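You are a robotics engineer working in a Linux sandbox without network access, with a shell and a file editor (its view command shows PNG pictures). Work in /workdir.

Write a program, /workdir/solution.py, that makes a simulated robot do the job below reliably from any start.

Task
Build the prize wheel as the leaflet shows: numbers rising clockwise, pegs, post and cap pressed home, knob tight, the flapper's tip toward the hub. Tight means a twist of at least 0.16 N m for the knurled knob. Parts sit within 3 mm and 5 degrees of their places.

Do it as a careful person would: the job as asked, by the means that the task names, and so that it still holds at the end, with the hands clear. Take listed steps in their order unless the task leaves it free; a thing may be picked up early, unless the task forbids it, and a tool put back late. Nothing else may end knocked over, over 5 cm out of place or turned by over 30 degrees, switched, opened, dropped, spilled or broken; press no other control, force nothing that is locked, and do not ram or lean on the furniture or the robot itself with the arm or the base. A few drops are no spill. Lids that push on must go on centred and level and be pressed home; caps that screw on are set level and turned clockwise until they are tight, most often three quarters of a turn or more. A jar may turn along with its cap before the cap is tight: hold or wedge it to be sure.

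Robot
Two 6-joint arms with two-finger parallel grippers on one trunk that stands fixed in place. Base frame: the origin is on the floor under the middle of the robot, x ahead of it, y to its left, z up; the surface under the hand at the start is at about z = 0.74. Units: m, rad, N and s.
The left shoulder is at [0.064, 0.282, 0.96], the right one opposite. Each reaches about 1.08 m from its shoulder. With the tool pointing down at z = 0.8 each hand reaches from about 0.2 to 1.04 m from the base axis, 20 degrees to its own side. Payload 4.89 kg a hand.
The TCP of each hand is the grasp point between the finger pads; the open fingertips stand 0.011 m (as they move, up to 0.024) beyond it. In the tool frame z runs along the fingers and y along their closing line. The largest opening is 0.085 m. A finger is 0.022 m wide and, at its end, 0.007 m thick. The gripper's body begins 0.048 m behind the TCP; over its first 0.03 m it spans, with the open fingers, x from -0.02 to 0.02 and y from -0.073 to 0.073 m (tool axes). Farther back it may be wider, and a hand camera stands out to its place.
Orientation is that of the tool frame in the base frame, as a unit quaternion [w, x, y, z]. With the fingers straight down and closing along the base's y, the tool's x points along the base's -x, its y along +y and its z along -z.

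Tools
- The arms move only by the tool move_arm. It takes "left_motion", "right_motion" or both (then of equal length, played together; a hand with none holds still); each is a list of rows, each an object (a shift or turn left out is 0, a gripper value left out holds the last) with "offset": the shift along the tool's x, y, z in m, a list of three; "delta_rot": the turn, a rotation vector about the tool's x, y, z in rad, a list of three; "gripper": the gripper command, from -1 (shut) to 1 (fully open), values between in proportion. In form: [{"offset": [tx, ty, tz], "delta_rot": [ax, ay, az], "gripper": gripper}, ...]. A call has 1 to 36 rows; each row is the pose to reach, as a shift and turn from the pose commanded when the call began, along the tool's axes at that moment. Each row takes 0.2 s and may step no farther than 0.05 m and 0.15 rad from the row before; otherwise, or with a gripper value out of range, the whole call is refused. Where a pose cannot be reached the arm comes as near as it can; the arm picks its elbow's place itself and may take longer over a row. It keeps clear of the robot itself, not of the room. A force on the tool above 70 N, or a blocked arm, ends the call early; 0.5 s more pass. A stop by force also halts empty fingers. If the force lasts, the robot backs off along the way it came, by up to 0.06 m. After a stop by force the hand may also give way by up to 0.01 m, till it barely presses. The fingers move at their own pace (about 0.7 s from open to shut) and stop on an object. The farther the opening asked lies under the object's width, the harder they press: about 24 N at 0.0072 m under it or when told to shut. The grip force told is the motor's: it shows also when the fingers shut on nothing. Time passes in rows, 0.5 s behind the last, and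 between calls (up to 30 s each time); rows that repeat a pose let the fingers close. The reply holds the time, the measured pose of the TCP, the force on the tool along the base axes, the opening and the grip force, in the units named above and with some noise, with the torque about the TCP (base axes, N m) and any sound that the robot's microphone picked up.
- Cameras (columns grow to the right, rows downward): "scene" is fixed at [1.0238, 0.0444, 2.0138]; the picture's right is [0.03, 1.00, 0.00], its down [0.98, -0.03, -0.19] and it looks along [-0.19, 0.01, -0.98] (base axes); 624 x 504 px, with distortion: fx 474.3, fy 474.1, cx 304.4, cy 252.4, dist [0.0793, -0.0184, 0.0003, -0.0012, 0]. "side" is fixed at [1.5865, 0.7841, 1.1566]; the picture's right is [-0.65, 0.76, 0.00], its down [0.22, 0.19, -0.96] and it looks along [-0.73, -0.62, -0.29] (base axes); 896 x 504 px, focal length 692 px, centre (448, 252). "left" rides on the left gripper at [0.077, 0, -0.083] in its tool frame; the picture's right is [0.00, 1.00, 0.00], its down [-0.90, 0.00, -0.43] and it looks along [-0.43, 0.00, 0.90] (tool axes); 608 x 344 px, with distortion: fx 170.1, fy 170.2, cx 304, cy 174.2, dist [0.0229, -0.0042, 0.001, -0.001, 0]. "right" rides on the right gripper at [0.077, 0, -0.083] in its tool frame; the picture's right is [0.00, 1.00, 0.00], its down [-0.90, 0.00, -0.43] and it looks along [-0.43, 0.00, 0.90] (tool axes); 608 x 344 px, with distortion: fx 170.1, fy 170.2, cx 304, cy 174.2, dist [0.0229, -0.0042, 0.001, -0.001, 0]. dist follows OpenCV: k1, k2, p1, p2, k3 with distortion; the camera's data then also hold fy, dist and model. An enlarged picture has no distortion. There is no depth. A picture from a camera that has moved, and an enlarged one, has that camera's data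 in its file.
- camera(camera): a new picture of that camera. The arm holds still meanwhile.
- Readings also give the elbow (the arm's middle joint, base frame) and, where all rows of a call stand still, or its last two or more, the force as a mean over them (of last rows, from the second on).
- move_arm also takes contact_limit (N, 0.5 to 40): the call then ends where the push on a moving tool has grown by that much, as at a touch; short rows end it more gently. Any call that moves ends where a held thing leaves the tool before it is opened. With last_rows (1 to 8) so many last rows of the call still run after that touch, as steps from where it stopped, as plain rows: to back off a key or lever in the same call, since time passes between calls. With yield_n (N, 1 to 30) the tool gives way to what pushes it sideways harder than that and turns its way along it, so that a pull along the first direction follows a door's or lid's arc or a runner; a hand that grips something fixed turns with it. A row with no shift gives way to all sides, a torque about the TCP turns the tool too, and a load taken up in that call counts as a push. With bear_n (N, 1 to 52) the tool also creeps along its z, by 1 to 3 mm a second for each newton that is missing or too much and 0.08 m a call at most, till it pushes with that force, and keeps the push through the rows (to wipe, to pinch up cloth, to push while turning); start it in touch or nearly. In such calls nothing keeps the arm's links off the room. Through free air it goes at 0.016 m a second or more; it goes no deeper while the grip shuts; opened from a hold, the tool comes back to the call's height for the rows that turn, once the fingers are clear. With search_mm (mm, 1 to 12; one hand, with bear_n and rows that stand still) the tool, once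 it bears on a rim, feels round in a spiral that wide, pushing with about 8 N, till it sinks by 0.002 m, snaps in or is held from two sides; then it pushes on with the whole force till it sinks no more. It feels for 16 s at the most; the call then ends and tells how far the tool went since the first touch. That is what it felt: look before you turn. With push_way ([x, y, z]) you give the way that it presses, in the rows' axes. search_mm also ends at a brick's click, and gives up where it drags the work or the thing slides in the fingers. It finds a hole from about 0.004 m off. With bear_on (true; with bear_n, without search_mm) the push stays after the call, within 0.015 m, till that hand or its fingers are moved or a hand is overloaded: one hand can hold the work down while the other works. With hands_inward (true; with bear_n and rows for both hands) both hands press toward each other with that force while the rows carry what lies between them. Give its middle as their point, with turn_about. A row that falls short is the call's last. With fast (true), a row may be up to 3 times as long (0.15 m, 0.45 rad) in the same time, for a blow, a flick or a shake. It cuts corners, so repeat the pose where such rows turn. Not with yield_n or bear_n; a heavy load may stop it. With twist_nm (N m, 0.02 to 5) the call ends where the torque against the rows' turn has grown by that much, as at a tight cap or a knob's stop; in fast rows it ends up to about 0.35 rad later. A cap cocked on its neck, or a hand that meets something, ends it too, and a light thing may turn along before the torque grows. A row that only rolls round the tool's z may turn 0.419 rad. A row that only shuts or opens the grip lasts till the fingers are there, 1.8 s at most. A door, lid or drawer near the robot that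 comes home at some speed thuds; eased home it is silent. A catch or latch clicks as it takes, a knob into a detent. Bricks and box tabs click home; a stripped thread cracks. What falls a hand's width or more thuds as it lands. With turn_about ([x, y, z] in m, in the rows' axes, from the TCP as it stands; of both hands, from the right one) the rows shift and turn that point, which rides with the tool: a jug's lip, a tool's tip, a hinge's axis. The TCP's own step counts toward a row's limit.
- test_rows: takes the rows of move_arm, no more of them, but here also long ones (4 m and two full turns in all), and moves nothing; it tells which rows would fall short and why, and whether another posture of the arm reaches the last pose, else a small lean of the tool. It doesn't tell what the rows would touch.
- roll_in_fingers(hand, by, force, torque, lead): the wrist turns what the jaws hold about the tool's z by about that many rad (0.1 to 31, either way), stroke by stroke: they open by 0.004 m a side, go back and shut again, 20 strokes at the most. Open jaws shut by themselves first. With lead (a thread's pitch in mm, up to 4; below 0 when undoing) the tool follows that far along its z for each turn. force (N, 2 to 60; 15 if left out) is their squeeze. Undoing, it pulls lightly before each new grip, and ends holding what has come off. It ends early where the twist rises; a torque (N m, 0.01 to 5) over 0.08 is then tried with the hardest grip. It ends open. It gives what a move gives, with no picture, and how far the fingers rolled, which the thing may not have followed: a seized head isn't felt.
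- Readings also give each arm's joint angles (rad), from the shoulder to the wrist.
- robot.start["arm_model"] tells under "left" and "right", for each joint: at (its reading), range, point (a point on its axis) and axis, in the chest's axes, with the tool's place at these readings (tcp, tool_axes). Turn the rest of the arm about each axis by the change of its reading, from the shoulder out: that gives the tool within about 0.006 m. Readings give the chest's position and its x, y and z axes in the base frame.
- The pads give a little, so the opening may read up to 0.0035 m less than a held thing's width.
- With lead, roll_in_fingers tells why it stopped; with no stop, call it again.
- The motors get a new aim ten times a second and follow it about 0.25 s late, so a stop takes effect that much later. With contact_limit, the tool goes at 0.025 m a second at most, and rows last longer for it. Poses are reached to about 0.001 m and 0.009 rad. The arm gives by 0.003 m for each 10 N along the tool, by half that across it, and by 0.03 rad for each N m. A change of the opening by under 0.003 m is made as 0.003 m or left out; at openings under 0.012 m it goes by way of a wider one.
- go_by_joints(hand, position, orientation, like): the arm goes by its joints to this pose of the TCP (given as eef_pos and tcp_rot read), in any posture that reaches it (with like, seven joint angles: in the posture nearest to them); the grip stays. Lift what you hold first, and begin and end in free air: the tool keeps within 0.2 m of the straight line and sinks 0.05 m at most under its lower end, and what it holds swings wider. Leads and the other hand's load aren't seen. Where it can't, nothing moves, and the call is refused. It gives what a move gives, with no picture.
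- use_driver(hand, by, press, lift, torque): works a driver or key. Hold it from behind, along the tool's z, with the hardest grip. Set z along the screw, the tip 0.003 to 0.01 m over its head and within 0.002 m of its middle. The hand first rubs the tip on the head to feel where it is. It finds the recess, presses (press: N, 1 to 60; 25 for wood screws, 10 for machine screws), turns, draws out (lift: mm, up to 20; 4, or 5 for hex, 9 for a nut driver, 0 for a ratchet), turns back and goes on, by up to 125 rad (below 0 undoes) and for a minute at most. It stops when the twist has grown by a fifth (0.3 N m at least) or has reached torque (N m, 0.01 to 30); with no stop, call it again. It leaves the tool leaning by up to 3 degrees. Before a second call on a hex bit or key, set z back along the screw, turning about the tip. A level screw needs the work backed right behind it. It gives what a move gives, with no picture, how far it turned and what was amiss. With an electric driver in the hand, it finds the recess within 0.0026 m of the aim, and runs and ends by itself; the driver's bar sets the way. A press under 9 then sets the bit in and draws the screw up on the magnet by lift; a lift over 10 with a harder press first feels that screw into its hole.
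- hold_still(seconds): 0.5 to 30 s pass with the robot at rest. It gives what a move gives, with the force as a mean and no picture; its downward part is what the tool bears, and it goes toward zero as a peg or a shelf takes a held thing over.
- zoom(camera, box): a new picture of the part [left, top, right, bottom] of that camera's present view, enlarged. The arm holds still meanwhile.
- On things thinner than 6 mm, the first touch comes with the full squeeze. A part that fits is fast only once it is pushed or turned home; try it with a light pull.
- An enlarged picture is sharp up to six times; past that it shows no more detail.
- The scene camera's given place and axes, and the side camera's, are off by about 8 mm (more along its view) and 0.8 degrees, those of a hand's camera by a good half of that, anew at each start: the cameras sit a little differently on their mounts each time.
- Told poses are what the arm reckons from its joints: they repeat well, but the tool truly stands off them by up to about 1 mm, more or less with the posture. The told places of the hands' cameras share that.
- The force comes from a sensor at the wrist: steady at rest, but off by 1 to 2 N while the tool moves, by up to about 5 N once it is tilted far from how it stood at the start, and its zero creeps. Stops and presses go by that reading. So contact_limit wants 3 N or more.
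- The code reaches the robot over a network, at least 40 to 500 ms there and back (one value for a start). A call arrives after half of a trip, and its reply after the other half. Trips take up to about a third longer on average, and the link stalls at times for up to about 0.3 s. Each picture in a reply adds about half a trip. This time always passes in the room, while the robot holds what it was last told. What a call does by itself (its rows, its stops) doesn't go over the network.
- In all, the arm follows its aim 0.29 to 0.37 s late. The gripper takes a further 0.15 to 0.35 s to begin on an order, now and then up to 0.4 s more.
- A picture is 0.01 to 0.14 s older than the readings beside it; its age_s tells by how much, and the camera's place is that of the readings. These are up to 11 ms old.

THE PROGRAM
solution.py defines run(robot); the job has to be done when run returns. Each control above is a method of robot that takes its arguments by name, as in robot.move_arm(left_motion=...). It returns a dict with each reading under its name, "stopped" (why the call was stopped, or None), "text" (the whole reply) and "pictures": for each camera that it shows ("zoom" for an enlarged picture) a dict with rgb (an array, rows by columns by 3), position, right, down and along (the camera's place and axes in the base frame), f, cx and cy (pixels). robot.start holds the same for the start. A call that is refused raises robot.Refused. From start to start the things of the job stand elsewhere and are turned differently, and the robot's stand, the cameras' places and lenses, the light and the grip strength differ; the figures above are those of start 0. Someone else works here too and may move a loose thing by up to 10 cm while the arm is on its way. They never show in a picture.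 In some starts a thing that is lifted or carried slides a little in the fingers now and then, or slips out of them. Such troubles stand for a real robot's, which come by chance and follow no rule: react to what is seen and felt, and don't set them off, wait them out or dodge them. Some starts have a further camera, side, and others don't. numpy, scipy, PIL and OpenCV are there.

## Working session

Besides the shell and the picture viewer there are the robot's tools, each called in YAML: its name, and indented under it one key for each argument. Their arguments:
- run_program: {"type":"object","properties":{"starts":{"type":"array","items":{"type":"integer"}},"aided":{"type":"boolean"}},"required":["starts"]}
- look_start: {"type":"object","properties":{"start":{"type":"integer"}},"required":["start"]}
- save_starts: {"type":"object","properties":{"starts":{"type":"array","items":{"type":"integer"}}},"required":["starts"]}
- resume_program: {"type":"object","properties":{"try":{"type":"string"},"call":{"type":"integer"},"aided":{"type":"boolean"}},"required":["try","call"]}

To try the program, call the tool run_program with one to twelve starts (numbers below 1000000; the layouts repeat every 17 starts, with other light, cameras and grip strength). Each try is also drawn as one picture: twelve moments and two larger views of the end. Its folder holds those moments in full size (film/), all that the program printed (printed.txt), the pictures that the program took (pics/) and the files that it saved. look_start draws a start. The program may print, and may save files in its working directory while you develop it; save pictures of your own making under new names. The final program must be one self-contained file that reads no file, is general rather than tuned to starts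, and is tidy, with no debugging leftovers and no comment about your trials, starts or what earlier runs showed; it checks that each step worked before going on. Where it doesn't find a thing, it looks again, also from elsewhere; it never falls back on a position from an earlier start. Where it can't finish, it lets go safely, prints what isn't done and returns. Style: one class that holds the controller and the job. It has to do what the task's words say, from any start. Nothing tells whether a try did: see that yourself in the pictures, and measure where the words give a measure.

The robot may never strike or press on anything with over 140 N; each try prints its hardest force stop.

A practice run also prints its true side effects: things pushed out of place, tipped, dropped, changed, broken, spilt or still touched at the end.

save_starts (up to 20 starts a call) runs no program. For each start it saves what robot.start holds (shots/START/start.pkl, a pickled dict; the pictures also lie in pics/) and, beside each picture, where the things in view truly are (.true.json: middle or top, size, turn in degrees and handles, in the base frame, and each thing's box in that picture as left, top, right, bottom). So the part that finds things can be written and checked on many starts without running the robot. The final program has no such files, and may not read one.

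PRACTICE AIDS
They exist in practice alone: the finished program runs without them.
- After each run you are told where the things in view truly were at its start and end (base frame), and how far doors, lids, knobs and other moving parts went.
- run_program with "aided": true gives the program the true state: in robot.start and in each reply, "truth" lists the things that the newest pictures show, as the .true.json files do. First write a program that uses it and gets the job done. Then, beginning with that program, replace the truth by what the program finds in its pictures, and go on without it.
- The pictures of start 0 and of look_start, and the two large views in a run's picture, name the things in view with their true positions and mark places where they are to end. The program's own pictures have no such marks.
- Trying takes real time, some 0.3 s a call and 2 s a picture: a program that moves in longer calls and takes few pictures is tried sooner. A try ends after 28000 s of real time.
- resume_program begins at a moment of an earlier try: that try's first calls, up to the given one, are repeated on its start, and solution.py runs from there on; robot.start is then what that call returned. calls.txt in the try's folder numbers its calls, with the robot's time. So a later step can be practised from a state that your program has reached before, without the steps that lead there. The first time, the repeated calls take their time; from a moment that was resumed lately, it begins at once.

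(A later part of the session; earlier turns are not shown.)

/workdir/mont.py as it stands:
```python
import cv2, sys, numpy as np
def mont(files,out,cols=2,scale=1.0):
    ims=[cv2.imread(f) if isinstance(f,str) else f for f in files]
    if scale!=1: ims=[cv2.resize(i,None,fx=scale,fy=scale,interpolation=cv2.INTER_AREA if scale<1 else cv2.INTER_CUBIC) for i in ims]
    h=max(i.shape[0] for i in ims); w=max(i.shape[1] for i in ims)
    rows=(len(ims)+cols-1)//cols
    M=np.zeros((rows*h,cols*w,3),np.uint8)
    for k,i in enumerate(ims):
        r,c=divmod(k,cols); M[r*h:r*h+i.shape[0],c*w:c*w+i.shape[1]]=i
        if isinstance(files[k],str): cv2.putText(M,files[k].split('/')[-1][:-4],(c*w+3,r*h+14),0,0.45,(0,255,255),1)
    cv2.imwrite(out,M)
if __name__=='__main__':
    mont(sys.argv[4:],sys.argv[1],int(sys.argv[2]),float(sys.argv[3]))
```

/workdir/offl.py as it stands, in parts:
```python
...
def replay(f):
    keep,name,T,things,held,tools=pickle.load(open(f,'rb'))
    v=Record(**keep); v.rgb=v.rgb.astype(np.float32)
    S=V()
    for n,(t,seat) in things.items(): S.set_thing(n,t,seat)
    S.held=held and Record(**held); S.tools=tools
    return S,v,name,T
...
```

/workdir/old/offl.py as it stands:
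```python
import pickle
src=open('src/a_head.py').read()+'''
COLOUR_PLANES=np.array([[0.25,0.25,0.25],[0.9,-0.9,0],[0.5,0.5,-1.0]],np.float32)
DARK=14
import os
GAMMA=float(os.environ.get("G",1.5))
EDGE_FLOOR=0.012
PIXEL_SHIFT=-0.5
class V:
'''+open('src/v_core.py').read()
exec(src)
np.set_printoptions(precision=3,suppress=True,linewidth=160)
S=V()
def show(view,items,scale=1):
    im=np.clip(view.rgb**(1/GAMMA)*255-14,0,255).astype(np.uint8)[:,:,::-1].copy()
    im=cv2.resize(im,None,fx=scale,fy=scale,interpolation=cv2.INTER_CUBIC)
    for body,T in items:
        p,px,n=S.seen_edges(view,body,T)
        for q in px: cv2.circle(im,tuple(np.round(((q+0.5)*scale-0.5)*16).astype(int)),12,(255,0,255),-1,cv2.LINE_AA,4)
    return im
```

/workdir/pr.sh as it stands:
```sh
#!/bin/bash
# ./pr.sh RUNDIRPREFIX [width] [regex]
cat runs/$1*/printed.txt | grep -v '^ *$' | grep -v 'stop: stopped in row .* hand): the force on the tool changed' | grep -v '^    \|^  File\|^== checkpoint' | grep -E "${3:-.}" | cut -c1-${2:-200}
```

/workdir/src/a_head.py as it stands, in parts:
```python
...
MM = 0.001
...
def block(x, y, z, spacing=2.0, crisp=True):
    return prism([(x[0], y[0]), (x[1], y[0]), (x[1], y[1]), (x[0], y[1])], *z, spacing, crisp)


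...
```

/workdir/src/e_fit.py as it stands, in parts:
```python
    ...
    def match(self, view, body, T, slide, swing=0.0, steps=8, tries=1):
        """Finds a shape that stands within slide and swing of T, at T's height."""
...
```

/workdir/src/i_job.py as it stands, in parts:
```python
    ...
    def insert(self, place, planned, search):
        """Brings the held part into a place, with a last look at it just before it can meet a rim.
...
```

View /workdir/view/a.jpg

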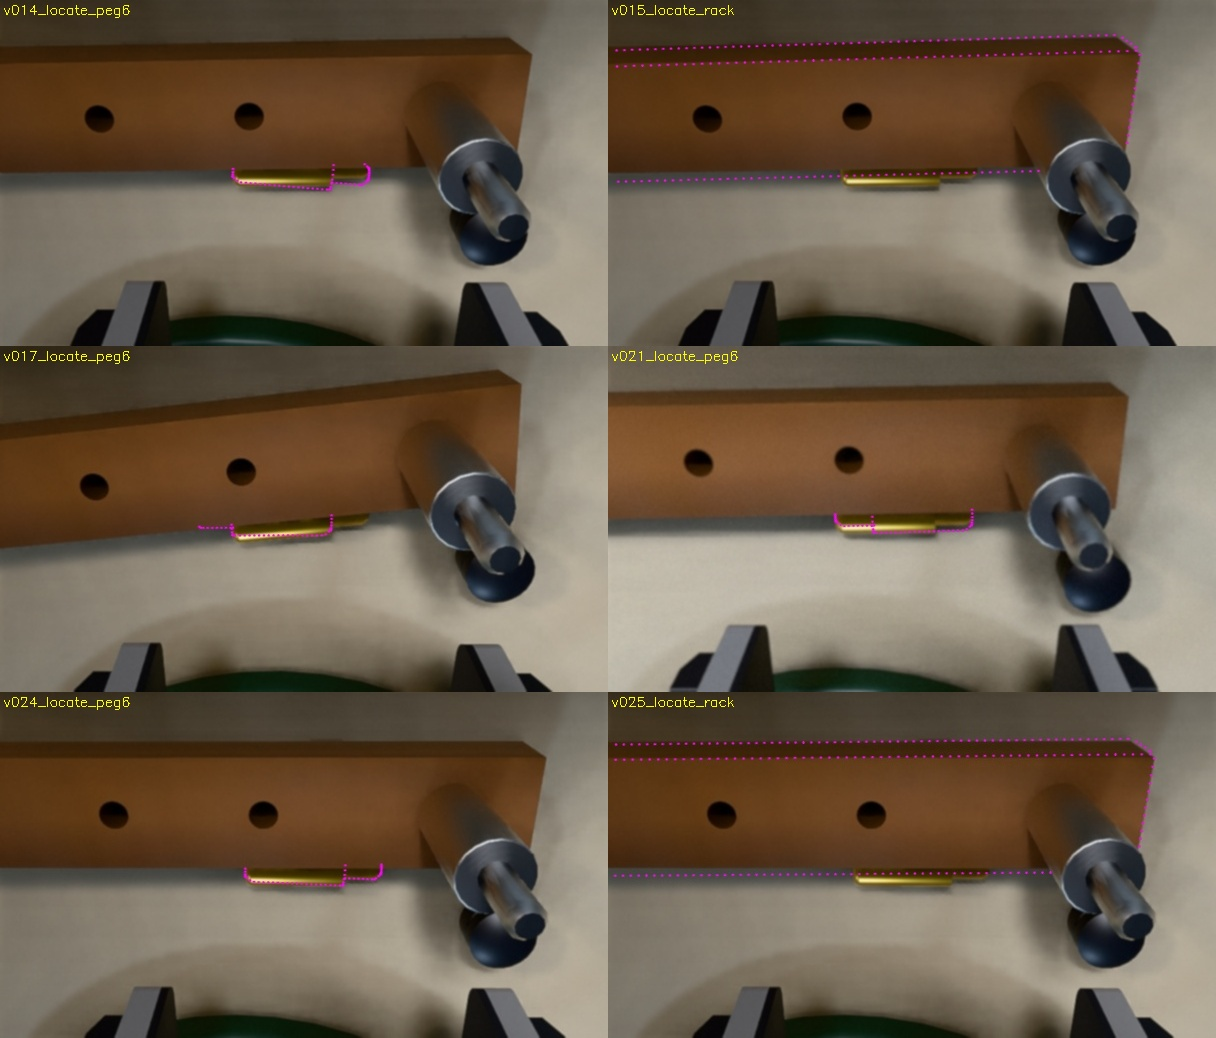

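```bash
cd /workdir && ls runs/0[34]*/v*locate_rack.pkl | wc -l; cat > view/t_rack.py <<'EOF'
import sys; sys.path.insert(0,'/workdir')
from offl import *
fs=sorted(glob.glob('runs/04*/v*locate_rack.pkl'))
fs=fs[::max(len(fs)//24,1)]
D=[replay(f) for f in fs]
print(len(D))
for hw,h,hl in [(15,15,133),(14,15,133),(14,14,133),(14,16,133),(13.5,15,133),(14,13,133),(14,14,132),(14,14,134),(14,16,134),(14,16,132)]:
    body=block((-hl,hl),(-hw,hw),(0,h)); out=[]
    for S,v,name,T in D:
        T2,s=S.match(v,body,T,3*MM,0.01,tries=4); out.append(s)
    print(hw,h,hl,'%.3f'%np.mean(out),np.round(out,2))
EOF
python3 view/t_rack.py
```

```text
157
32
15 15 133 0.843 [0.95 0.89 0.9  0.77 0.99 1.   0.56 0.94 0.89 0.54 0.66 0.73 0.61 0.97 0.96 0.66 1.   0.81 0.93 0.77 0.97 0.97 0.96 0.71 0.78 0.96 1.   0.79 0.88 0.96 0.73
 0.74]
14 15 133 0.936 [1.   0.99 0.98 0.92 0.99 0.95 0.61 0.94 0.98 0.88 0.7  0.84 0.9  0.97 0.96 0.94 1.   0.97 0.98 0.8  0.97 0.96 0.96 0.97 0.9  0.96 1.   0.98 0.99 0.98 0.99
 0.99]
14 14 133 0.769 [0.87 0.55 0.53 0.91 0.66 0.86 0.55 0.94 0.86 0.86 0.75 0.73 0.64 0.58 0.88 0.85 1.   0.9  0.63 0.49 0.98 0.63 0.98 0.75 0.79 1.   0.97 0.91 0.6  0.73 0.55
 0.69]
14 16 133 0.955 [1.   0.99 1.   1.   0.99 0.98 0.61 0.97 1.   0.88 0.7  0.97 0.97 0.97 0.96 0.94 1.   0.97 0.99 0.98 0.98 1.   0.94 0.97 0.98 0.93 0.99 0.97 0.99 0.98 0.99
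 0.99]
13.5 15 133 0.827 [0.9  0.85 0.88 0.85 0.99 0.91 0.54 0.94 0.9  0.59 0.69 0.81 0.56 0.97 0.96 0.69 1.   0.81 0.95 0.51 0.97 0.94 0.96 0.66 0.79 0.96 1.   0.65 0.87 0.89 0.72
 0.73]
14 13 133 0.730 [0.86 0.48 0.51 0.77 0.73 0.82 0.58 0.96 0.78 0.89 0.75 0.71 0.54 0.72 0.88 0.58 1.   0.91 0.69 0.72 0.7  0.6  0.98 0.7  0.8  0.89 0.95 0.9  0.54 0.59 0.41
 0.4 ]
14 14 132 0.767 [0.87 0.54 0.53 0.91 0.72 0.86 0.58 0.94 0.86 0.86 0.74 0.73 0.65 0.59 0.88 0.85 1.   0.9  0.63 0.49 0.99 0.6  0.98 0.75 0.77 1.   0.99 0.91 0.55 0.64 0.55
 0.69]
14 14 134 0.768 [0.87 0.54 0.53 0.91 0.69 0.86 0.6  0.94 0.84 0.86 0.74 0.73 0.65 0.59 0.88 0.85 1.   0.9  0.63 0.49 0.99 0.61 0.98 0.76 0.77 1.   0.99 0.91 0.61 0.64 0.55
 0.69]
14 16 134 0.955 [1.   0.99 1.   1.   0.99 0.99 0.58 0.97 1.   0.86 0.72 0.97 0.97 0.97 0.96 0.94 1.   0.97 0.99 0.98 0.98 1.   0.94 0.97 0.98 0.93 0.99 0.97 0.99 0.98 0.99
 0.99]
14 16 132 0.954 [1.   0.99 1.   1.   0.99 0.98 0.6  0.97 1.   0.88 0.72 0.97 0.97 0.97 0.96 0.94 0.94 0.96 0.99 0.98 0.98 1.   0.94 0.97 0.98 0.93 0.99 0.97 0.99 0.98 0.99
 0.99]
```

```bash
cd /workdir && ./pr.sh 043 170 'load post|locate post|down post|pressed post' | head -60; sed -i 's/^for hw,h,hl in .*/for hw,h,hl in [(14,15.5,133),(14,16,133),(14,16.5,133),(14.3,16,133),(13.8,16,133)]:/' view/t_rack.py; python3 view/t_rack.py | grep '^1' | cut -c1-30; cat src/f_find.py
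```

```text
[545 993s] locate post 0.9074 (575.0 15.1 15.0 h90.0 t0.0) v146
[554 1006s] load post 0.9483 (740.1 102.4 43.3 h45.4 t0.3) v150 [-0.26 -0.37  0.35  2.03 -4.87 -0.41]
[555 1008s] down post 0.4145 [0.3 0.2 1.8] [0.49 0.04 8.42 2.52 3.69 0.25]
[566 1018s] pressed post 12 False [ 0.68  0.27  0.22  1.54 -3.69  0.26] [-0.7  0.5 11.6]
[568 1021s] pressed post 20 True [ 0.48  0.67 -0.48 -1.08 -2.62  0.26] [-4.2 -2.8 19.3]
[695 1120s] locate post 0.8526 (774.7 -65.4 14.9 h90.7 t0.0) v171
[704 1132s] load post 0.9221 (609.1 -151.1 43.3 h-44.7 t0.3) v175 [-0.03 -0.04  0.02 -0.   -3.13  0.22]
[705 1134s] down post 11.17 [ 0.5  0.2 -0.4] [ 0.06  0.25 19.17 -0.23 -3.34  2.21]
[710 1137s] load post 0.9084 (609.5 -151.8 43.4 h-44.7 t0.6) v178 [ 0.3   0.19  0.14  0.81 -5.05  0.31]
[711 1139s] down post 0.5294 [-0.2  0.   2.2] [0.23 0.34 8.53 0.21 4.74 1.25]
[722 1150s] pressed post 12 False [ 0.79 -1.    0.78 -9.35 -6.96  1.24] [ 0.2  0.2 11.2]
[724 1153s] pressed post 20 True [ 0.69 -0.2   0.08 -8.27 -9.57  1.24] [-1.2  1.2 18.6]
[637 1260s] locate post 0.9276 (624.8 -84.7 15.0 h90.1 t0.0) v155
[646 1273s] load post 0.9125 (790.1 2.5 44.0 h-45.9 t0.1) v159 [-0.79  0.13 -0.2   5.03 -4.39  2.39]
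[647 1276s] down post 0.7984 [-0.1  0.   2. ] [ 0.21 -0.26  8.8   0.23 -1.36 -3.04]
[658 1289s] pressed post 12 False [  0.05  -0.57   0.35 -10.46  -4.3   -2.28] [ 0.4  0.6 10.8]
[660 1292s] pressed post 20 True [ 0.05  0.23 -0.55 -9.38 -6.92 -2.28] [-0.8  2.  19.1]
[647 1265s] locate post 0.9161 (523.4 14.8 15.1 h90.5 t0.0) v166
[656 1279s] load post 0.9338 (687.9 102.1 43.4 h44.9 t0.2) v170 [-0.44  0.29  0.3  -0.52 -4.18  0.52]
[657 1281s] down post 10.18 [ 0.5  0.4 -0.5] [-0.16  0.07 18.18  6.03  1.23 -0.67]
[662 1286s] load post 0.9579 (688.8 101.9 43.7 h44.9 t0.3) v173 [-0.17 -0.34 -0.08 -0.16 -0.5   0.07]
[663 1289s] down post 1.015 [ 0.1 -0.1  2. ] [ 0.58 -0.08  9.01  2.8  -0.53 -2.02]
[674 1301s] pressed post 12 False [ 1.26  0.82  0.36  2.61 -1.08  6.12] [-0.3 -0.9 12.3]
[676 1304s] pressed post 20 True [ 1.16  0.52 -0.74  3.38 -2.93  6.12] [-1.3 -2.5 19.4]
[609 1248s] locate post 0.8971 (624.9 -84.2 15.0 h90.3 t0.0) v150
[618 1263s] load post 0.9333 (790.9 3.3 43.6 h45.0 t0.3) v154 [-1.19 -0.37  0.16 -1.96 -4.29 -0.31]
[619 1266s] down post 0.9216 [0.1 0.2 1.3] [ 0.97  0.32  8.92 -0.89 -4.41 -4.19]
[630 1280s] pressed post 12 False [ 0.15  0.13  1.55 -3.27 -7.83  4.72] [ 0.6 -0.3 11.5]
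[632 1284s] pressed post 20 True [ 0.15  0.33  0.75 -1.42 -7.07  4.72] [-3.3 -0.2 19.6]
[559 1120s] locate post 0.8927 (574.5 14.4 15.0 h90.3 t0.0) v147
[568 1135s] load post 0.8337 (740.4 101.3 44.0 h45.3 t0.2) v151 [-0.42 -0.33 -0.25  0.51 -1.77  0.47]
[569 1137s] down post 1.164 [0.2 0.  1.8] [ 0.41 -0.01  9.16  3.04 -1.75 -0.86]
[580 1151s] pressed post 12 False [ 0.37  0.63  1.8   2.62 -1.08  6.19] [-0.3  0.5 10.3]
[582 1154s] pressed post 20 True [0.17 0.63 0.8  1.85 0.77 6.19] [-3.8 -2.6 19.4]
[626 1307s] locate post 0.9103 (623.6 -85.5 15.0 h89.9 t0.0) v154
[635 1322s] load post 0.8799 (789.2 1.2 44.0 h44.7 t0.3) v158 [-0.74 -0.09  0.12 -4.61 -4.44 -1.14]
[636 1324s] down post 0.8685 [0.4 1.2 1.2] [ 0.52 -0.1   8.86  5.33 -2.02 -1.15]
[647 1338s] pressed post 12 False [ 0.45  0.03  0.37 -1.41 -7.07 -1.9 ] [-0.6  0.2 11. ]
[649 1342s] pressed post 20 True [ 0.05  0.23 -0.53 -0.32 -4.46  0.71] [-5.3 -0.4 18.7]
[650 1091s] locate post 0.8335 (624.0 -34.8 15.0 h90.8 t0.0) v169
[659 1103s] load post 0.8522 (789.4 52.4 43.8 h45.3 t0.1) v173 [-0.59  0.32 -0.2  -1.93 -2.64  0.  ]
[660 1105s] down post 1.297 [-0.7  0.3  1.7] [-0.1   0.37  9.3   2.09 -0.05  4.03]
[671 1115s] pressed post 12 False [ 0.36  0.68  0.9  -2.17 -5.22  4.03] [-0.3  0.7 11.1]
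[673 1118s] pressed post 20 True [ 0.76  0.38 -0.1   0.44 -6.31  4.03] [-1.5 -1.7 19.6]
[635 1330s] locate post 0.934 (575.5 -135.1 14.9 h90.2 t0.0) v165
[644 1346s] load post 0.8132 (739.7 -47.9 43.8 h-44.9 t0.1) v169 [-0.19  0.1  -0.   -0.02 -0.52 -0.16]
[645 1349s] down post 0.5639 [ 0.4 -0.2  1.2] [ 0.69 -0.76  8.57 -2.4   5.67 -1.37]
[656 1364s] pressed post 12 False [  0.65  -0.68   0.73  -1.99 -10.    -0.61] [ 0.1  0.  12.3]
[658 1367s] pressed post 20 True [  0.45  -0.78  -0.27  -0.14 -10.77   1.23] [-2.3  2.  20.2]
[583 1136s] locate post 0.8587 (574.3 -85.0 15.1 h90.4 t0.0) v148
[592 1149s] load post 0.9026 (739.5 3.5 43.3 h44.9 t0.5) v152 [-0.7   0.49  0.07  2.58 -3.11 -0.25]
[593 1152s] down post 0.5662 [0.2 0.9 2.1] [ 0.27  0.32  8.57 -1.67  1.96 -1.18]
[604 1164s] pressed post 12 False [ 0.84  0.32  0.78  0.45 -6.31 -1.18] [ 0.3 -0.5 11.3]
[606 1167s] pressed post 20 True [ 0.64  0.32 -0.22  0.45 -6.31 -1.18] [-2.  -1.8 20.9]
14 15.5 133 0.950 [1.   0.98 1
14 16 133 0.955 [1.   0.99 1. 
14 16.5 133 0.957 [1.   0.99 1
14.3 16 133 0.898 [1.   0.87 0
13.8 16 133 0.906 [0.95 0.98 1
    # ------------------------------------------------------------ finding things on the table

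    def chart(self, views):
        """The table from above: each cell's colour against that of the bare table around it."""
        cells = np.c_[grid(*map(np.arange, CHART_SIZE)) * CELL + CHART_CORNER, np.full(np.prod(CHART_SIZE), CHART_LEVEL)]
        total = np.zeros((*CHART_SIZE, 4), np.float32)
        for view in views:
            pixels = self.project(view, cells).reshape(*CHART_SIZE, 2).astype(np.float32)
            weight = np.clip(np.minimum(pixels, view.size - 1 - pixels).min(-1), 0, 99).astype(np.float32)
            weight *= (view.f / norm(cells - view.pose[:3, 3]).reshape(CHART_SIZE) * MM) ** 4
            weight[self.shadow(view.arms, view.pose[:3, 3], 3)] = 0
            total += np.dstack([cv2.remap(view.rgb, pixels, None, cv2.INTER_LINEAR), weight > 0]) * weight[..., None]
        shown = total[..., 3] > 0
        light = np.log(np.maximum(total[..., :3], 1e-15) / np.maximum(total[..., 3:], 1e-12)) / GAMMA
        smooth = cv2.GaussianBlur(light, (0, 0), 0.8)
        slope = np.hypot(cv2.Sobel(smooth, -1, 1, 0), cv2.Sobel(smooth, -1, 0, 1)).max(-1) / 8
        flat = cv2.morphologyEx(np.uint8(shown & (slope < 0.02)), cv2.MORPH_OPEN, np.ones((5, 5), np.uint8))
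        limits = self.table if self.table is not None else self.extent(flat)
        top = ((cells[:, :2] >= limits[0]) & (cells[:, :2] < limits[1])).all(1).reshape(CHART_SIZE)
        bare = self.largest(flat & top)
        known = np.dstack([light, np.ones(CHART_SIZE, np.float32)]) * bare[..., None] + (0, 0, 0, 1e-9)
        around = cv2.GaussianBlur(known, (0, 0), 6) + 0.02 * cv2.GaussianBlur(known, (0, 0), 20) \
            + 1e-4 * known.mean((0, 1))
        return Record(tones=(light - around[..., :3] / around[..., 3:]) @ TONE_PLANES.T, free=top & shown,
                      views=views, limits=limits)

    def extent(self, flat):
        """The near and far corners of the table top, which is the largest wide patch of even colour."""
        bare = self.largest(cv2.morphologyEx(flat, cv2.MORPH_OPEN, np.ones((11, 11), np.uint8)))
        limits = [np.flatnonzero(count >= 0.25 * count.max())[[0, -1]] for count in (bare.sum(1), bare.sum(0))]
        return np.array(limits).T * CELL + CHART_CORNER

    @staticmethod
    def largest(mask):
        _, labels, sizes, _ = cv2.connectedComponentsWithStats(np.uint8(mask), connectivity=4)
        return labels == 1 + np.r_[sizes[1:, cv2.CC_STAT_AREA], 0].argmax()

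    @staticmethod
    def shadow(solids, eye, border=0):
        """The chart's cells that the solids cover, as seen from the eye."""
        mask = np.zeros(CHART_SIZE, np.uint8)
        for s in solids:
            rays = s.corners - eye
            flat = eye[:2] + rays[:, :2] * (eye[2] - CHART_LEVEL) / np.maximum(-rays[:, 2:], 0.01)
            cells = np.int32(np.round(8 * (flat - CHART_CORNER)[:, ::-1] / CELL))
            cv2.fillConvexPoly(mask, cv2.convexHull(np.ascontiguousarray(cells)), 1, shift=3)
        return cv2.dilate(mask, np.ones((2 * border + 1,) * 2, np.uint8)) > 0

    @staticmethod
    def likeness(tones, colour):
        middle, spread = COLOURS[colour]
        return np.float32(1 / (1 + (((tones - middle) / spread) ** 2).sum(-1) ** 2))

    def spots(self, chart, sort):
        """The free places whose colours best fill the sort's outline and end there: poses and merits."""
        like = self.likeness(chart.tones, sort.colour) * chart.free
        solids = placed(sort.body.solids, sort.rest)
        half = int(sort.radius / CELL) + 6
        patch = cv2.boxFilter(like, -1, (half, half))
        rows, columns = np.nonzero(patch >= 0.2 * patch.max())
        first = np.maximum([rows.min() - half, columns.min() - half], 0)
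        like, taken = (np.float32(a[first[0]:rows.max() + half, first[1]:columns.max() + half]) for a in (like, ~chart.free))
        best, angles = np.zeros_like(like), np.zeros_like(like)
        for spin in spins(sort.turns):
            inside = np.zeros((2 * half + 1,) * 2, np.uint8)
            for s in placed(solids, spin):
                cells = np.int32(np.round(8 * (s.corners[:, 1::-1] / CELL + half)))
                cv2.fillConvexPoly(inside, cv2.convexHull(np.ascontiguousarray(cells)), 1, shift=3)
            border = cv2.dilate(inside, np.ones((7, 7), np.uint8)) - inside
            kernel = np.float32(inside / inside.sum() - 0.7 * border / border.sum())
            merit = cv2.filter2D(like, -1, kernel, borderType=cv2.BORDER_CONSTANT) \
                - cv2.filter2D(taken, -1, np.float32(0.3 * border / border.sum()))
            angles[merit > best], best = heading(spin), np.maximum(merit, best)
        found = []
        while len(found) < (8 if sort.turns == 1 or sort is KINDS["rack"] else 3) and best.max() > 0.12:
            _, merit, _, cell = cv2.minMaxLoc(best)
            place = shift(*(CHART_CORNER + (first + cell[::-1]) * CELL), TABLE)
            found.append((place @ turn(z=angles[cell[::-1]]) @ sort.rest, merit))
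            cv2.circle(best, cell, half - 3, 0, -1)
        return found

    def spot_leaflet(self, chart):
        """The leaflet's foot is the straight edge that its bluish paper turns toward the base."""
        paper = np.uint8((chart.tones[..., 1:].sum(-1) < -0.06) & chart.free)
        for change, size in ((cv2.MORPH_OPEN, 2), (cv2.MORPH_CLOSE, 5)):
            paper = cv2.morphologyEx(paper, change, np.ones((size, size), np.uint8))
        outline = cv2.findContours(np.uint8(self.largest(paper)), cv2.RETR_EXTERNAL, cv2.CHAIN_APPROX_NONE)[0]
        points = np.vstack(outline or [np.zeros((1, 1, 2))])[:, 0, ::-1] * CELL + CHART_CORNER
        facing = np.arctan2(*(self.things["base"].T[:2, 3] - points.mean(0))[::-1])
        lines = []
        for angle in facing + span(40 * DEG, 0.5 * DEG):
            ahead = points @ polar(1, angle)
            lines += [(angle, points[np.abs(ahead - level) < 3 * MM]) for level in ahead.max() - np.arange(40) * CELL]
        angle, foot = max(lines, key=lambda line: len(line[1]))
        middle = np.percentile(foot, (2, 98), axis=0).mean(0)
        return shift(*middle, TABLE) @ turn(z=angle) @ LEAN, len(foot) * CELL / 0.42

    def best_view(self, views, T, radius):
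        """The most enlarged view that shows this much around T, else the one that shows the most."""
        def worth(view):
            pixel, scale = self.project(view, T[:3, 3]), view.f / norm(T[:3, 3] - view.pose[:3, 3])
            room = np.minimum(pixel, view.size - pixel).min() / scale
            return min(room, radius), round(np.log(scale), 1), room
        return max(views, key=worth)

    def guesses(self, chart, name, sort):
        """Poses at which the chart may show a thing, with their merits."""
        if name == "leaflet":
            return [self.spot_leaflet(chart)]
        found = [(T, merit) for spot, merit in self.spots(chart, sort) for T in self.either_way(sort, spot)]
        if sort is KINDS["post"] and "rack" in self.things:
            found += [(self.things["rack"].T @ shift(end * (POST_IN_RACK + off) * MM) @ sort.rest, 0.6)
                      for end, off in grid((-1, 1), span(15, 5))]
        return found

    @staticmethod
    def either_way(sort, T):
        """A pose and, for a part that lies on its side, the pose with the ends changed."""
        return T @ inverse(sort.rest) @ spins(2 if sort.lying else 1) @ sort.rest

    def find(self, chart, name, ghosts, lenience):
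        """Looks for a thing in the free part of the chart, but not at the ghosts. Returns its pose, or None."""
        fits = [(1.35 - lenience, None)]
        for sort in self.sorts(name):
            for T, merit in self.guesses(chart, name, sort):
                view = self.best_view(chart.views, T, min(sort.radius, 0.22))
                view.screens = self.solids(without=[name])
                slide = np.clip(0.15 * sort.radius, 3 * MM, 9 * MM)
                T, support = self.match(view, sort.body, T, slide, 0 if sort.turns == 1 else 2.5 / sort.turns)
                support += self.contrast(view, sort.body, T)
                self.note("find", name, merit, support, T)
                small = min(17 * MM / sort.radius, 1)  # shadows pass for small things more easily
                if all(norm(ghost - T[:3, 3]) > 6 * MM for ghost in ghosts):
                    fits.append((support + 0.5 * merit - 0.35 * small, T))
        return max(fits, key=lambda fit: fit[0])[1]

    def chart_things(self, views, names, ghosts=(), lenience=0.0):
        """Finds the named things, the large ones first, beside all others. Returns the chart."""
        chart = self.chart(views)
        for name in names:
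            self.things.pop(name, None)
        for name in [None] + [name for name in KINDS if name in names]:
            T = name and self.find(chart, name, ghosts, lenience)
            if T is not None:
                self.set_thing(name, T)
            for eye in {tuple(view.pose[:3, 3]) for view in views}:
                chart.free &= ~self.shadow(self.solids(), np.array(eye), 1)
        return chart
```

```bash
cd /workdir && for d in runs/0[34]*; do grep -v '^ *$' $d/printed.txt | grep -v 'stop:\|checkpoint' | grep -A7 'plan peg.* w6 ' | grep -E 'w6|grip|locate peg|Setback|laid|DROP' | sed "s|^|$(basename $d) |" | cut -c1-130; done; for d in runs/0[34]*; do grep -v '^ *$' $d/printed.txt | grep -v 'stop:\|checkpoint' | grep -A6 'plan peg.*rough.* w10 ' | grep -E 'rough|grip' | sed "s|^|$(basename $d) |" | cut -c1-130; done
```

```text
038_start111 [59 108s] plan peg 2 right rough tilt -40 w6 cost 4.2 turn 0 [ 0.71 -0.48]
038_start111 [62 121s] locate peg 2 0.8111 (1006.0 -140.2 4.7 h42.7 t90.0) v006
038_start111 [66 128s] grip 0.0059 0.006 [0.2 0.6 2.3]
038_start111 [69 136s] laid peg 2 -0.2446
038_start128 [57 101s] plan peg 1 right rough tilt -40 w6 cost 4.2 turn 0 [ 0.71 -0.48]
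038_start128 [60 113s] locate peg 1 0.8783 (1005.5 -139.3 4.8 h43.1 t90.0) v006
038_start128 [64 120s] grip 0.0059 0.006 [ 0.5 -0.3  2.4]
038_start128 [67 128s] laid peg 1 -0.007679
038_start43 [64 114s] plan peg 1 right rough tilt -40 w6 cost 4.3 turn 0 [ 0.71 -0.48]
038_start43 [67 126s] locate peg 1 0.928 (1006.0 -137.3 4.8 h43.3 t90.0) v008
038_start43 [71 133s] grip 0 0.006 [ 0.2 -0.5  1.3]
038_start43 Setback: the fingers missed the peg 1.
038_start60 [58 88s] plan peg 1 right rough tilt -40 w6 cost 4.6 turn 0 [ 0.71 -0.44]
038_start60 [61 99s] locate peg 1 0.95 (1008.4 -137.7 5.0 h43.8 t90.0) v006
038_start60 [65 104s] grip 0.0061 0.006 [-1.3  0.8  3.5]
038_start60 [70 113s] laid peg 1 -0.5124
039_start177 [59 121s] plan peg 2 left rough tilt -40 w6 cost 3.7 turn 0 [0.66 0.18]
039_start177 [62 133s] locate peg 2 0.8387 (936.4 -22.2 4.8 h-33.6 t90.0) v006
039_start177 [66 141s] grip 0.006 0.006 [-0.5  0.2  1.6]
039_start177 [69 149s] laid peg 2 -0.09348
039_start177 [74 162s] locate peg 4 0.9897 (674.3 -125.3 4.9 h-96.4 t90.0) v007
039_start179 [59 106s] plan peg 2 right rough tilt -40 w6 cost 4.6 turn 0 [ 0.71 -0.48]
039_start179 [62 118s] locate peg 2 0.7343 (1038.3 -110.6 4.8 h-136.5 t90.0) v006
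039_start179 [65 126s] locate peg 2 0.9726 (1008.1 -138.6 5.0 h43.9 t90.0) v007
039_start179 [65 126s] plan peg 2 right rough tilt -40 w6 cost 4.4 turn 0 [ 0.71 -0.48]
039_start179 [68 135s] locate peg 2 0.9199 (1008.8 -138.3 4.9 h43.9 t90.0) v008
039_start179 [72 141s] grip 0.0059 0.006 [-1.4  0.   3.7]
039_start179 [76 150s] laid peg 2 -0.4472
042_start190 [274 422s] plan peg 6 right rough tilt 40 w6 cost 4.0 turn 0 [ 0.62 -0.48]
042_start190 [277 429s] locate peg 6 0.8254 (509.9 -95.9 4.8 h-161.3 t90.0) v069
042_start190 [277 429s] locate peg 5 0.7021 (482.7 -91.9 4.8 h46.2 t90.0) v071
042_start190 [279 431s] locate peg 6 0.7854 (509.8 -95.5 4.6 h-161.2 t90.0) v072
042_start190 [279 431s] locate peg 5 0.6313 (482.6 -90.6 4.8 h50.2 t90.0) v074
043_start207 [293 514s] plan peg 6 right rough tilt 40 w6 cost 4.1 turn 0 [ 0.62 -0.48]
043_start207 [296 522s] locate peg 6 0.921 (508.1 -95.4 4.8 h-161.2 t90.0) v075
043_start207 [296 522s] locate peg 4 0.7068 (481.0 -91.0 5.0 h46.7 t90.0) v077
043_start207 [298 526s] locate peg 6 0.8149 (507.8 -95.4 4.6 h-161.9 t90.0) v078
043_start207 [298 526s] locate peg 4 0.7565 (480.9 -90.4 4.9 h50.8 t90.0) v080
043_start211 [59 125s] plan peg 3 left rough tilt -40 w6 cost 3.7 turn 0 [0.66 0.18]
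043_start211 [62 138s] locate peg 3 0.8637 (936.2 -21.8 4.8 h-34.0 t90.0) v006
043_start211 [66 146s] grip 0.0059 0.006 [0.7 1.4 2.1]
043_start211 [69 155s] laid peg 3 -0.09578
043_start211 [74 167s] locate peg 6 1 (674.0 -124.0 4.9 h-96.5 t90.0) v007
043_start213 [63 96s] plan peg 2 right rough tilt -40 w6 cost 4.4 turn 0 [ 0.71 -0.48]
043_start213 [66 108s] locate peg 2 0.9481 (1007.7 -138.6 4.8 h43.6 t90.0) v008
043_start213 [70 113s] grip 0 0.006 [ 0.2 -0.8  1.4]
043_start213 Setback: the fingers missed the peg 2.
043_start218 [321 502s] plan peg 3 right rough tilt -40 w6 cost 4.3 turn 0 [ 0.7  -0.37]
043_start218 [324 512s] locate peg 3 0.6417 (1031.0 -174.6 4.9 h-142.5 t90.0) v075
043_start218 [327 520s] locate peg 3 0.9716 (999.9 -197.9 4.9 h37.7 t90.0) v076
043_start218 [327 520s] plan peg 3 right rough tilt -40 w6 cost 4.3 turn 0 [ 0.7  -0.37]
043_start218 [330 527s] locate peg 3 0.9229 (999.4 -198.0 4.8 h37.2 t90.0) v077
043_start218 [334 533s] grip 0.0061 0.006 [0.3 0.2 2.8]
043_start218 [337 539s] laid peg 3 -0.2091
043_start218 [341 546s] locate peg 3 0.9455 (706.4 -371.1 4.9 h29.7 t90.0) v078
030_start77 [325 523s] plan peg 2 right rough tilt -38 w10 cost 5.3 turn 0 [ 0.73 -0.41]
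030_start77 [330 548s] grip 0.01 0.01 [-0.4 -0.4  0.3]
033_start111 [58 102s] plan peg 2 right rough tilt -40 w10 cost 5.4 turn 0 [ 0.71 -0.48]
033_start111 [64 121s] grip 0 0.01 [-1.9 -2.6  8.7]
033_start111 [79 130s] plan peg 1 right rough tilt -40 w10 cost 13.7 turn 0 [ 0.55 -0.61]
033_start111 [97 160s] plan peg 1 right rough tilt -40 w10 cost 13.6 turn 0 [ 0.73 -0.45]
033_start111 [115 191s] plan peg 1 right rough tilt -40 w10 cost 13.7 turn 0 [ 0.71 -0.48]
033_start111 [131 218s] plan peg 3 right rough tilt -40 w10 cost 14.1 turn 0 [ 0.53 -0.64]
033_start111 [133 238s] plan peg 3 right rough tilt -40 w10 cost 14.1 turn 0 [ 0.74 -0.41]
033_start111 [151 253s] plan peg 5 right rough tilt -40 w10 cost 13.4 turn 0 [ 0.59 -0.4 ]
033_start111 [209 320s] plan peg 6 right rough tilt -40 w10 cost 14.3 turn 0 [ 0.72 -0.49]
033_start111 [260 380s] plan peg 6 right rough tilt -40 w10 cost 14.3 turn 0 [ 0.55 -0.61]
033_start111 [312 441s] plan peg 6 right rough tilt -40 w10 cost 14.3 turn 0 [ 0.71 -0.48]
033_start111 [363 500s] plan peg 6 right rough tilt -40 w10 cost 13.5 turn 0 [ 0.73 -0.45]
033_start111 [369 521s] grip 0 0.01 [-1.6 -1.8  8.8]
033_start128 [66 122s] plan peg 1 right rough tilt -40 w10 cost 5.4 turn 0 [ 0.71 -0.48]
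033_start128 [72 139s] grip 0 0.01 [-2.7 -2.1  8. ]
033_start128 [88 149s] plan peg 5 right rough tilt 40 w10 cost 14.3 turn 0 [ 0.63 -0.01]
033_start128 [91 168s] plan peg 5 right rough tilt -40 w10 cost 14.1 turn 0 [0.64 0.19]
033_start128 [110 188s] plan peg 5 right rough tilt -40 w10 cost 14.3 turn 0 [0.47 0.16]
033_start128 [112 205s] plan peg 5 right rough tilt 40 w10 cost 13.4 turn 0 [ 0.72 -0.49]
033_start128 [142 226s] plan peg 4 right rough tilt -40 w10 cost 13.6 turn 0 [ 0.52 -0.61]
033_start128 [144 250s] plan peg 4 right rough tilt -40 w10 cost 13.4 turn 0 [ 0.72 -0.49]
033_start128 [162 264s] plan peg 4 right rough tilt -40 w10 cost 13.7 turn 0 [ 0.52 -0.61]
033_start128 [164 282s] plan peg 4 right rough tilt -40 w10 cost 14.1 turn 0 [ 0.76 -0.37]
033_start128 [182 296s] plan peg 4 right rough tilt 40 w10 cost 14.4 turn 0 [ 0.73 -0.4 ]
033_start128 [185 316s] plan peg 4 right rough tilt -40 w10 cost 13.9 turn 0 [ 0.74 -0.45]
033_start128 [214 336s] plan peg 4 right rough tilt -40 w10 cost 13.6 turn 0 [0.47 0.16]
033_start128 [216 359s] plan peg 4 right rough tilt 40 w10 cost 14.3 turn 0 [ 0.52 -0.65]
033_start128 [246 380s] plan peg 4 right rough tilt -40 w10 cost 13.7 turn 0 [ 0.77 -0.38]
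033_start128 [248 402s] plan peg 4 right rough tilt 40 w10 cost 14.7 turn 0 [ 0.52 -0.65]
033_start128 [268 423s] plan peg 4 right rough tilt 40 w10 cost 14.0 turn 0 [ 0.71 -0.48]
033_start128 [271 442s] plan peg 4 right rough tilt -40 w10 cost 15.5 turn 0 [ 0.71 -0.48]
033_start128 [290 461s] plan peg 4 right rough tilt -40 w10 cost 13.4 turn 0 [ 0.76 -0.37]
033_start128 [292 479s] plan peg 4 right rough tilt -40 w10 cost 13.8 turn 0 [ 0.72 -0.49]
033_start94 [58 114s] plan peg 2 right rough tilt -40 w10 cost 11.7 turn 0 [ 0.71 -0.48]
033_start94 [64 134s] grip 0.01 0.01 [0.5 0.2 1. ]
033_start94 [328 694s] plan peg 6 right rough tilt 15 w10 cost 4.8 turn 0 [ 0.69 -0.41]
033_start94 [335 712s] grip 0.01 0.01 [-3.5  0.5  1.3]
034_start111 [499 904s] plan peg 2 right rough tilt 45 w10 cost 5.6 turn 0 [0.65 0.01]
034_start111 [505 931s] grip 0.01 0.01 [ 0.3 -0.4  0.9]
039_start176 [610 820s] plan peg 4 left rough tilt -40 w10 cost 4.7 turn 0 [0.56 0.16]
039_start176 [1037 1122s] plan peg 6 right rough tilt 0 w10 cost 4.2 turn 0 [ 0.59 -0.61]
039_start176 [1039 1128s] plan peg 6 left rough tilt -15 w10 cost 12.8 turn 0 [0.71 0.05]
039_start176 [1122 1182s] plan peg 6 left rough tilt -15 w10 cost 12.7 turn 0 [0.71 0.03]
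039_start176 [1125 1194s] plan peg 6 left rough tilt -15 w10 cost 6.2 turn 0 [0.63 0.11]
039_start176 [1127 1196s] plan peg 6 left rough tilt -15 w10 cost 7.0 turn 0 [0.44 0.17]
039_start176 [1129 1198s] plan peg 6 left rough tilt 0 w10 cost 5.0 turn 0 [0.56 0.18]
039_start176 [1131 1200s] plan peg 6 left rough tilt -15 w10 cost 6.2 turn 0 [0.63 0.11]
039_start176 [1133 1202s] plan peg 6 left rough tilt -15 w10 cost 13.2 turn 0 [0.65 0.21]
039_start176 [1215 1248s] plan peg 6 left rough tilt 0 w10 cost 5.5 turn 0 [0.65 0.21]
039_start179 [62 118s] plan peg 2 right rough tilt 40 w10 cost 5.4 turn 0 [ 0.59 -0.39]
039_start179 [65 126s] plan peg 2 right rough tilt -40 w6 cost 4.4 turn 0 [ 0.71 -0.48]
039_start179 [72 141s] grip 0.0059 0.006 [-1.4  0.   3.7]
039_start179 [304 550s] plan peg 5 right rough tilt 15 w10 cost 4.8 turn 0 [0.59 0.23]
039_start179 [310 562s] grip 0.0101 0.01 [-2.9 -0.2  5.6]
040_start173 [399 759s] plan peg 5 right rough tilt 15 w10 cost 3.8 turn 0 [ 0.62 -0.33]
040_start173 [405 770s] grip 0.0101 0.01 [-3.   0.4  1.8]
042_start180 [366 629s] plan peg 6 right rough tilt 15 w10 cost 4.9 turn 0 [ 0.67 -0.34]
042_start180 [372 640s] grip 0.0133 0.01 [-2.7  0.4  6.7]
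042_start190 [59 91s] plan peg 5 right rough tilt -40 w10 cost 4.2 turn 0 [ 0.62 -0.45]
042_start190 [305 477s] plan peg 5 right rough tilt 15 w10 cost 3.8 turn 0 [ 0.62 -0.35]
042_start190 [312 491s] grip 0.0099 0.01 [-2.9  0.6  1.5]
043_start207 [58 104s] plan peg 3 right rough tilt -40 w10 cost 4.2 turn 0 [0.77 0.18]
043_start207 [331 593s] plan peg 4 right rough tilt 15 w10 cost 3.8 turn 0 [ 0.62 -0.33]
043_start207 [337 603s] grip 0.0099 0.01 [-0.9 -0.6  5.8]
043_start213 [310 491s] plan peg 5 right rough tilt 15 w10 cost 3.7 turn 0 [0.59 0.23]
043_start218 [324 512s] plan peg 3 right rough tilt 40 w10 cost 4.6 turn 0 [ 0.54 -0.36]
043_start218 [327 520s] plan peg 3 right rough tilt -40 w6 cost 4.3 turn 0 [ 0.7  -0.37]
043_start218 [334 533s] grip 0.0061 0.006 [0.3 0.2 2.8]
```

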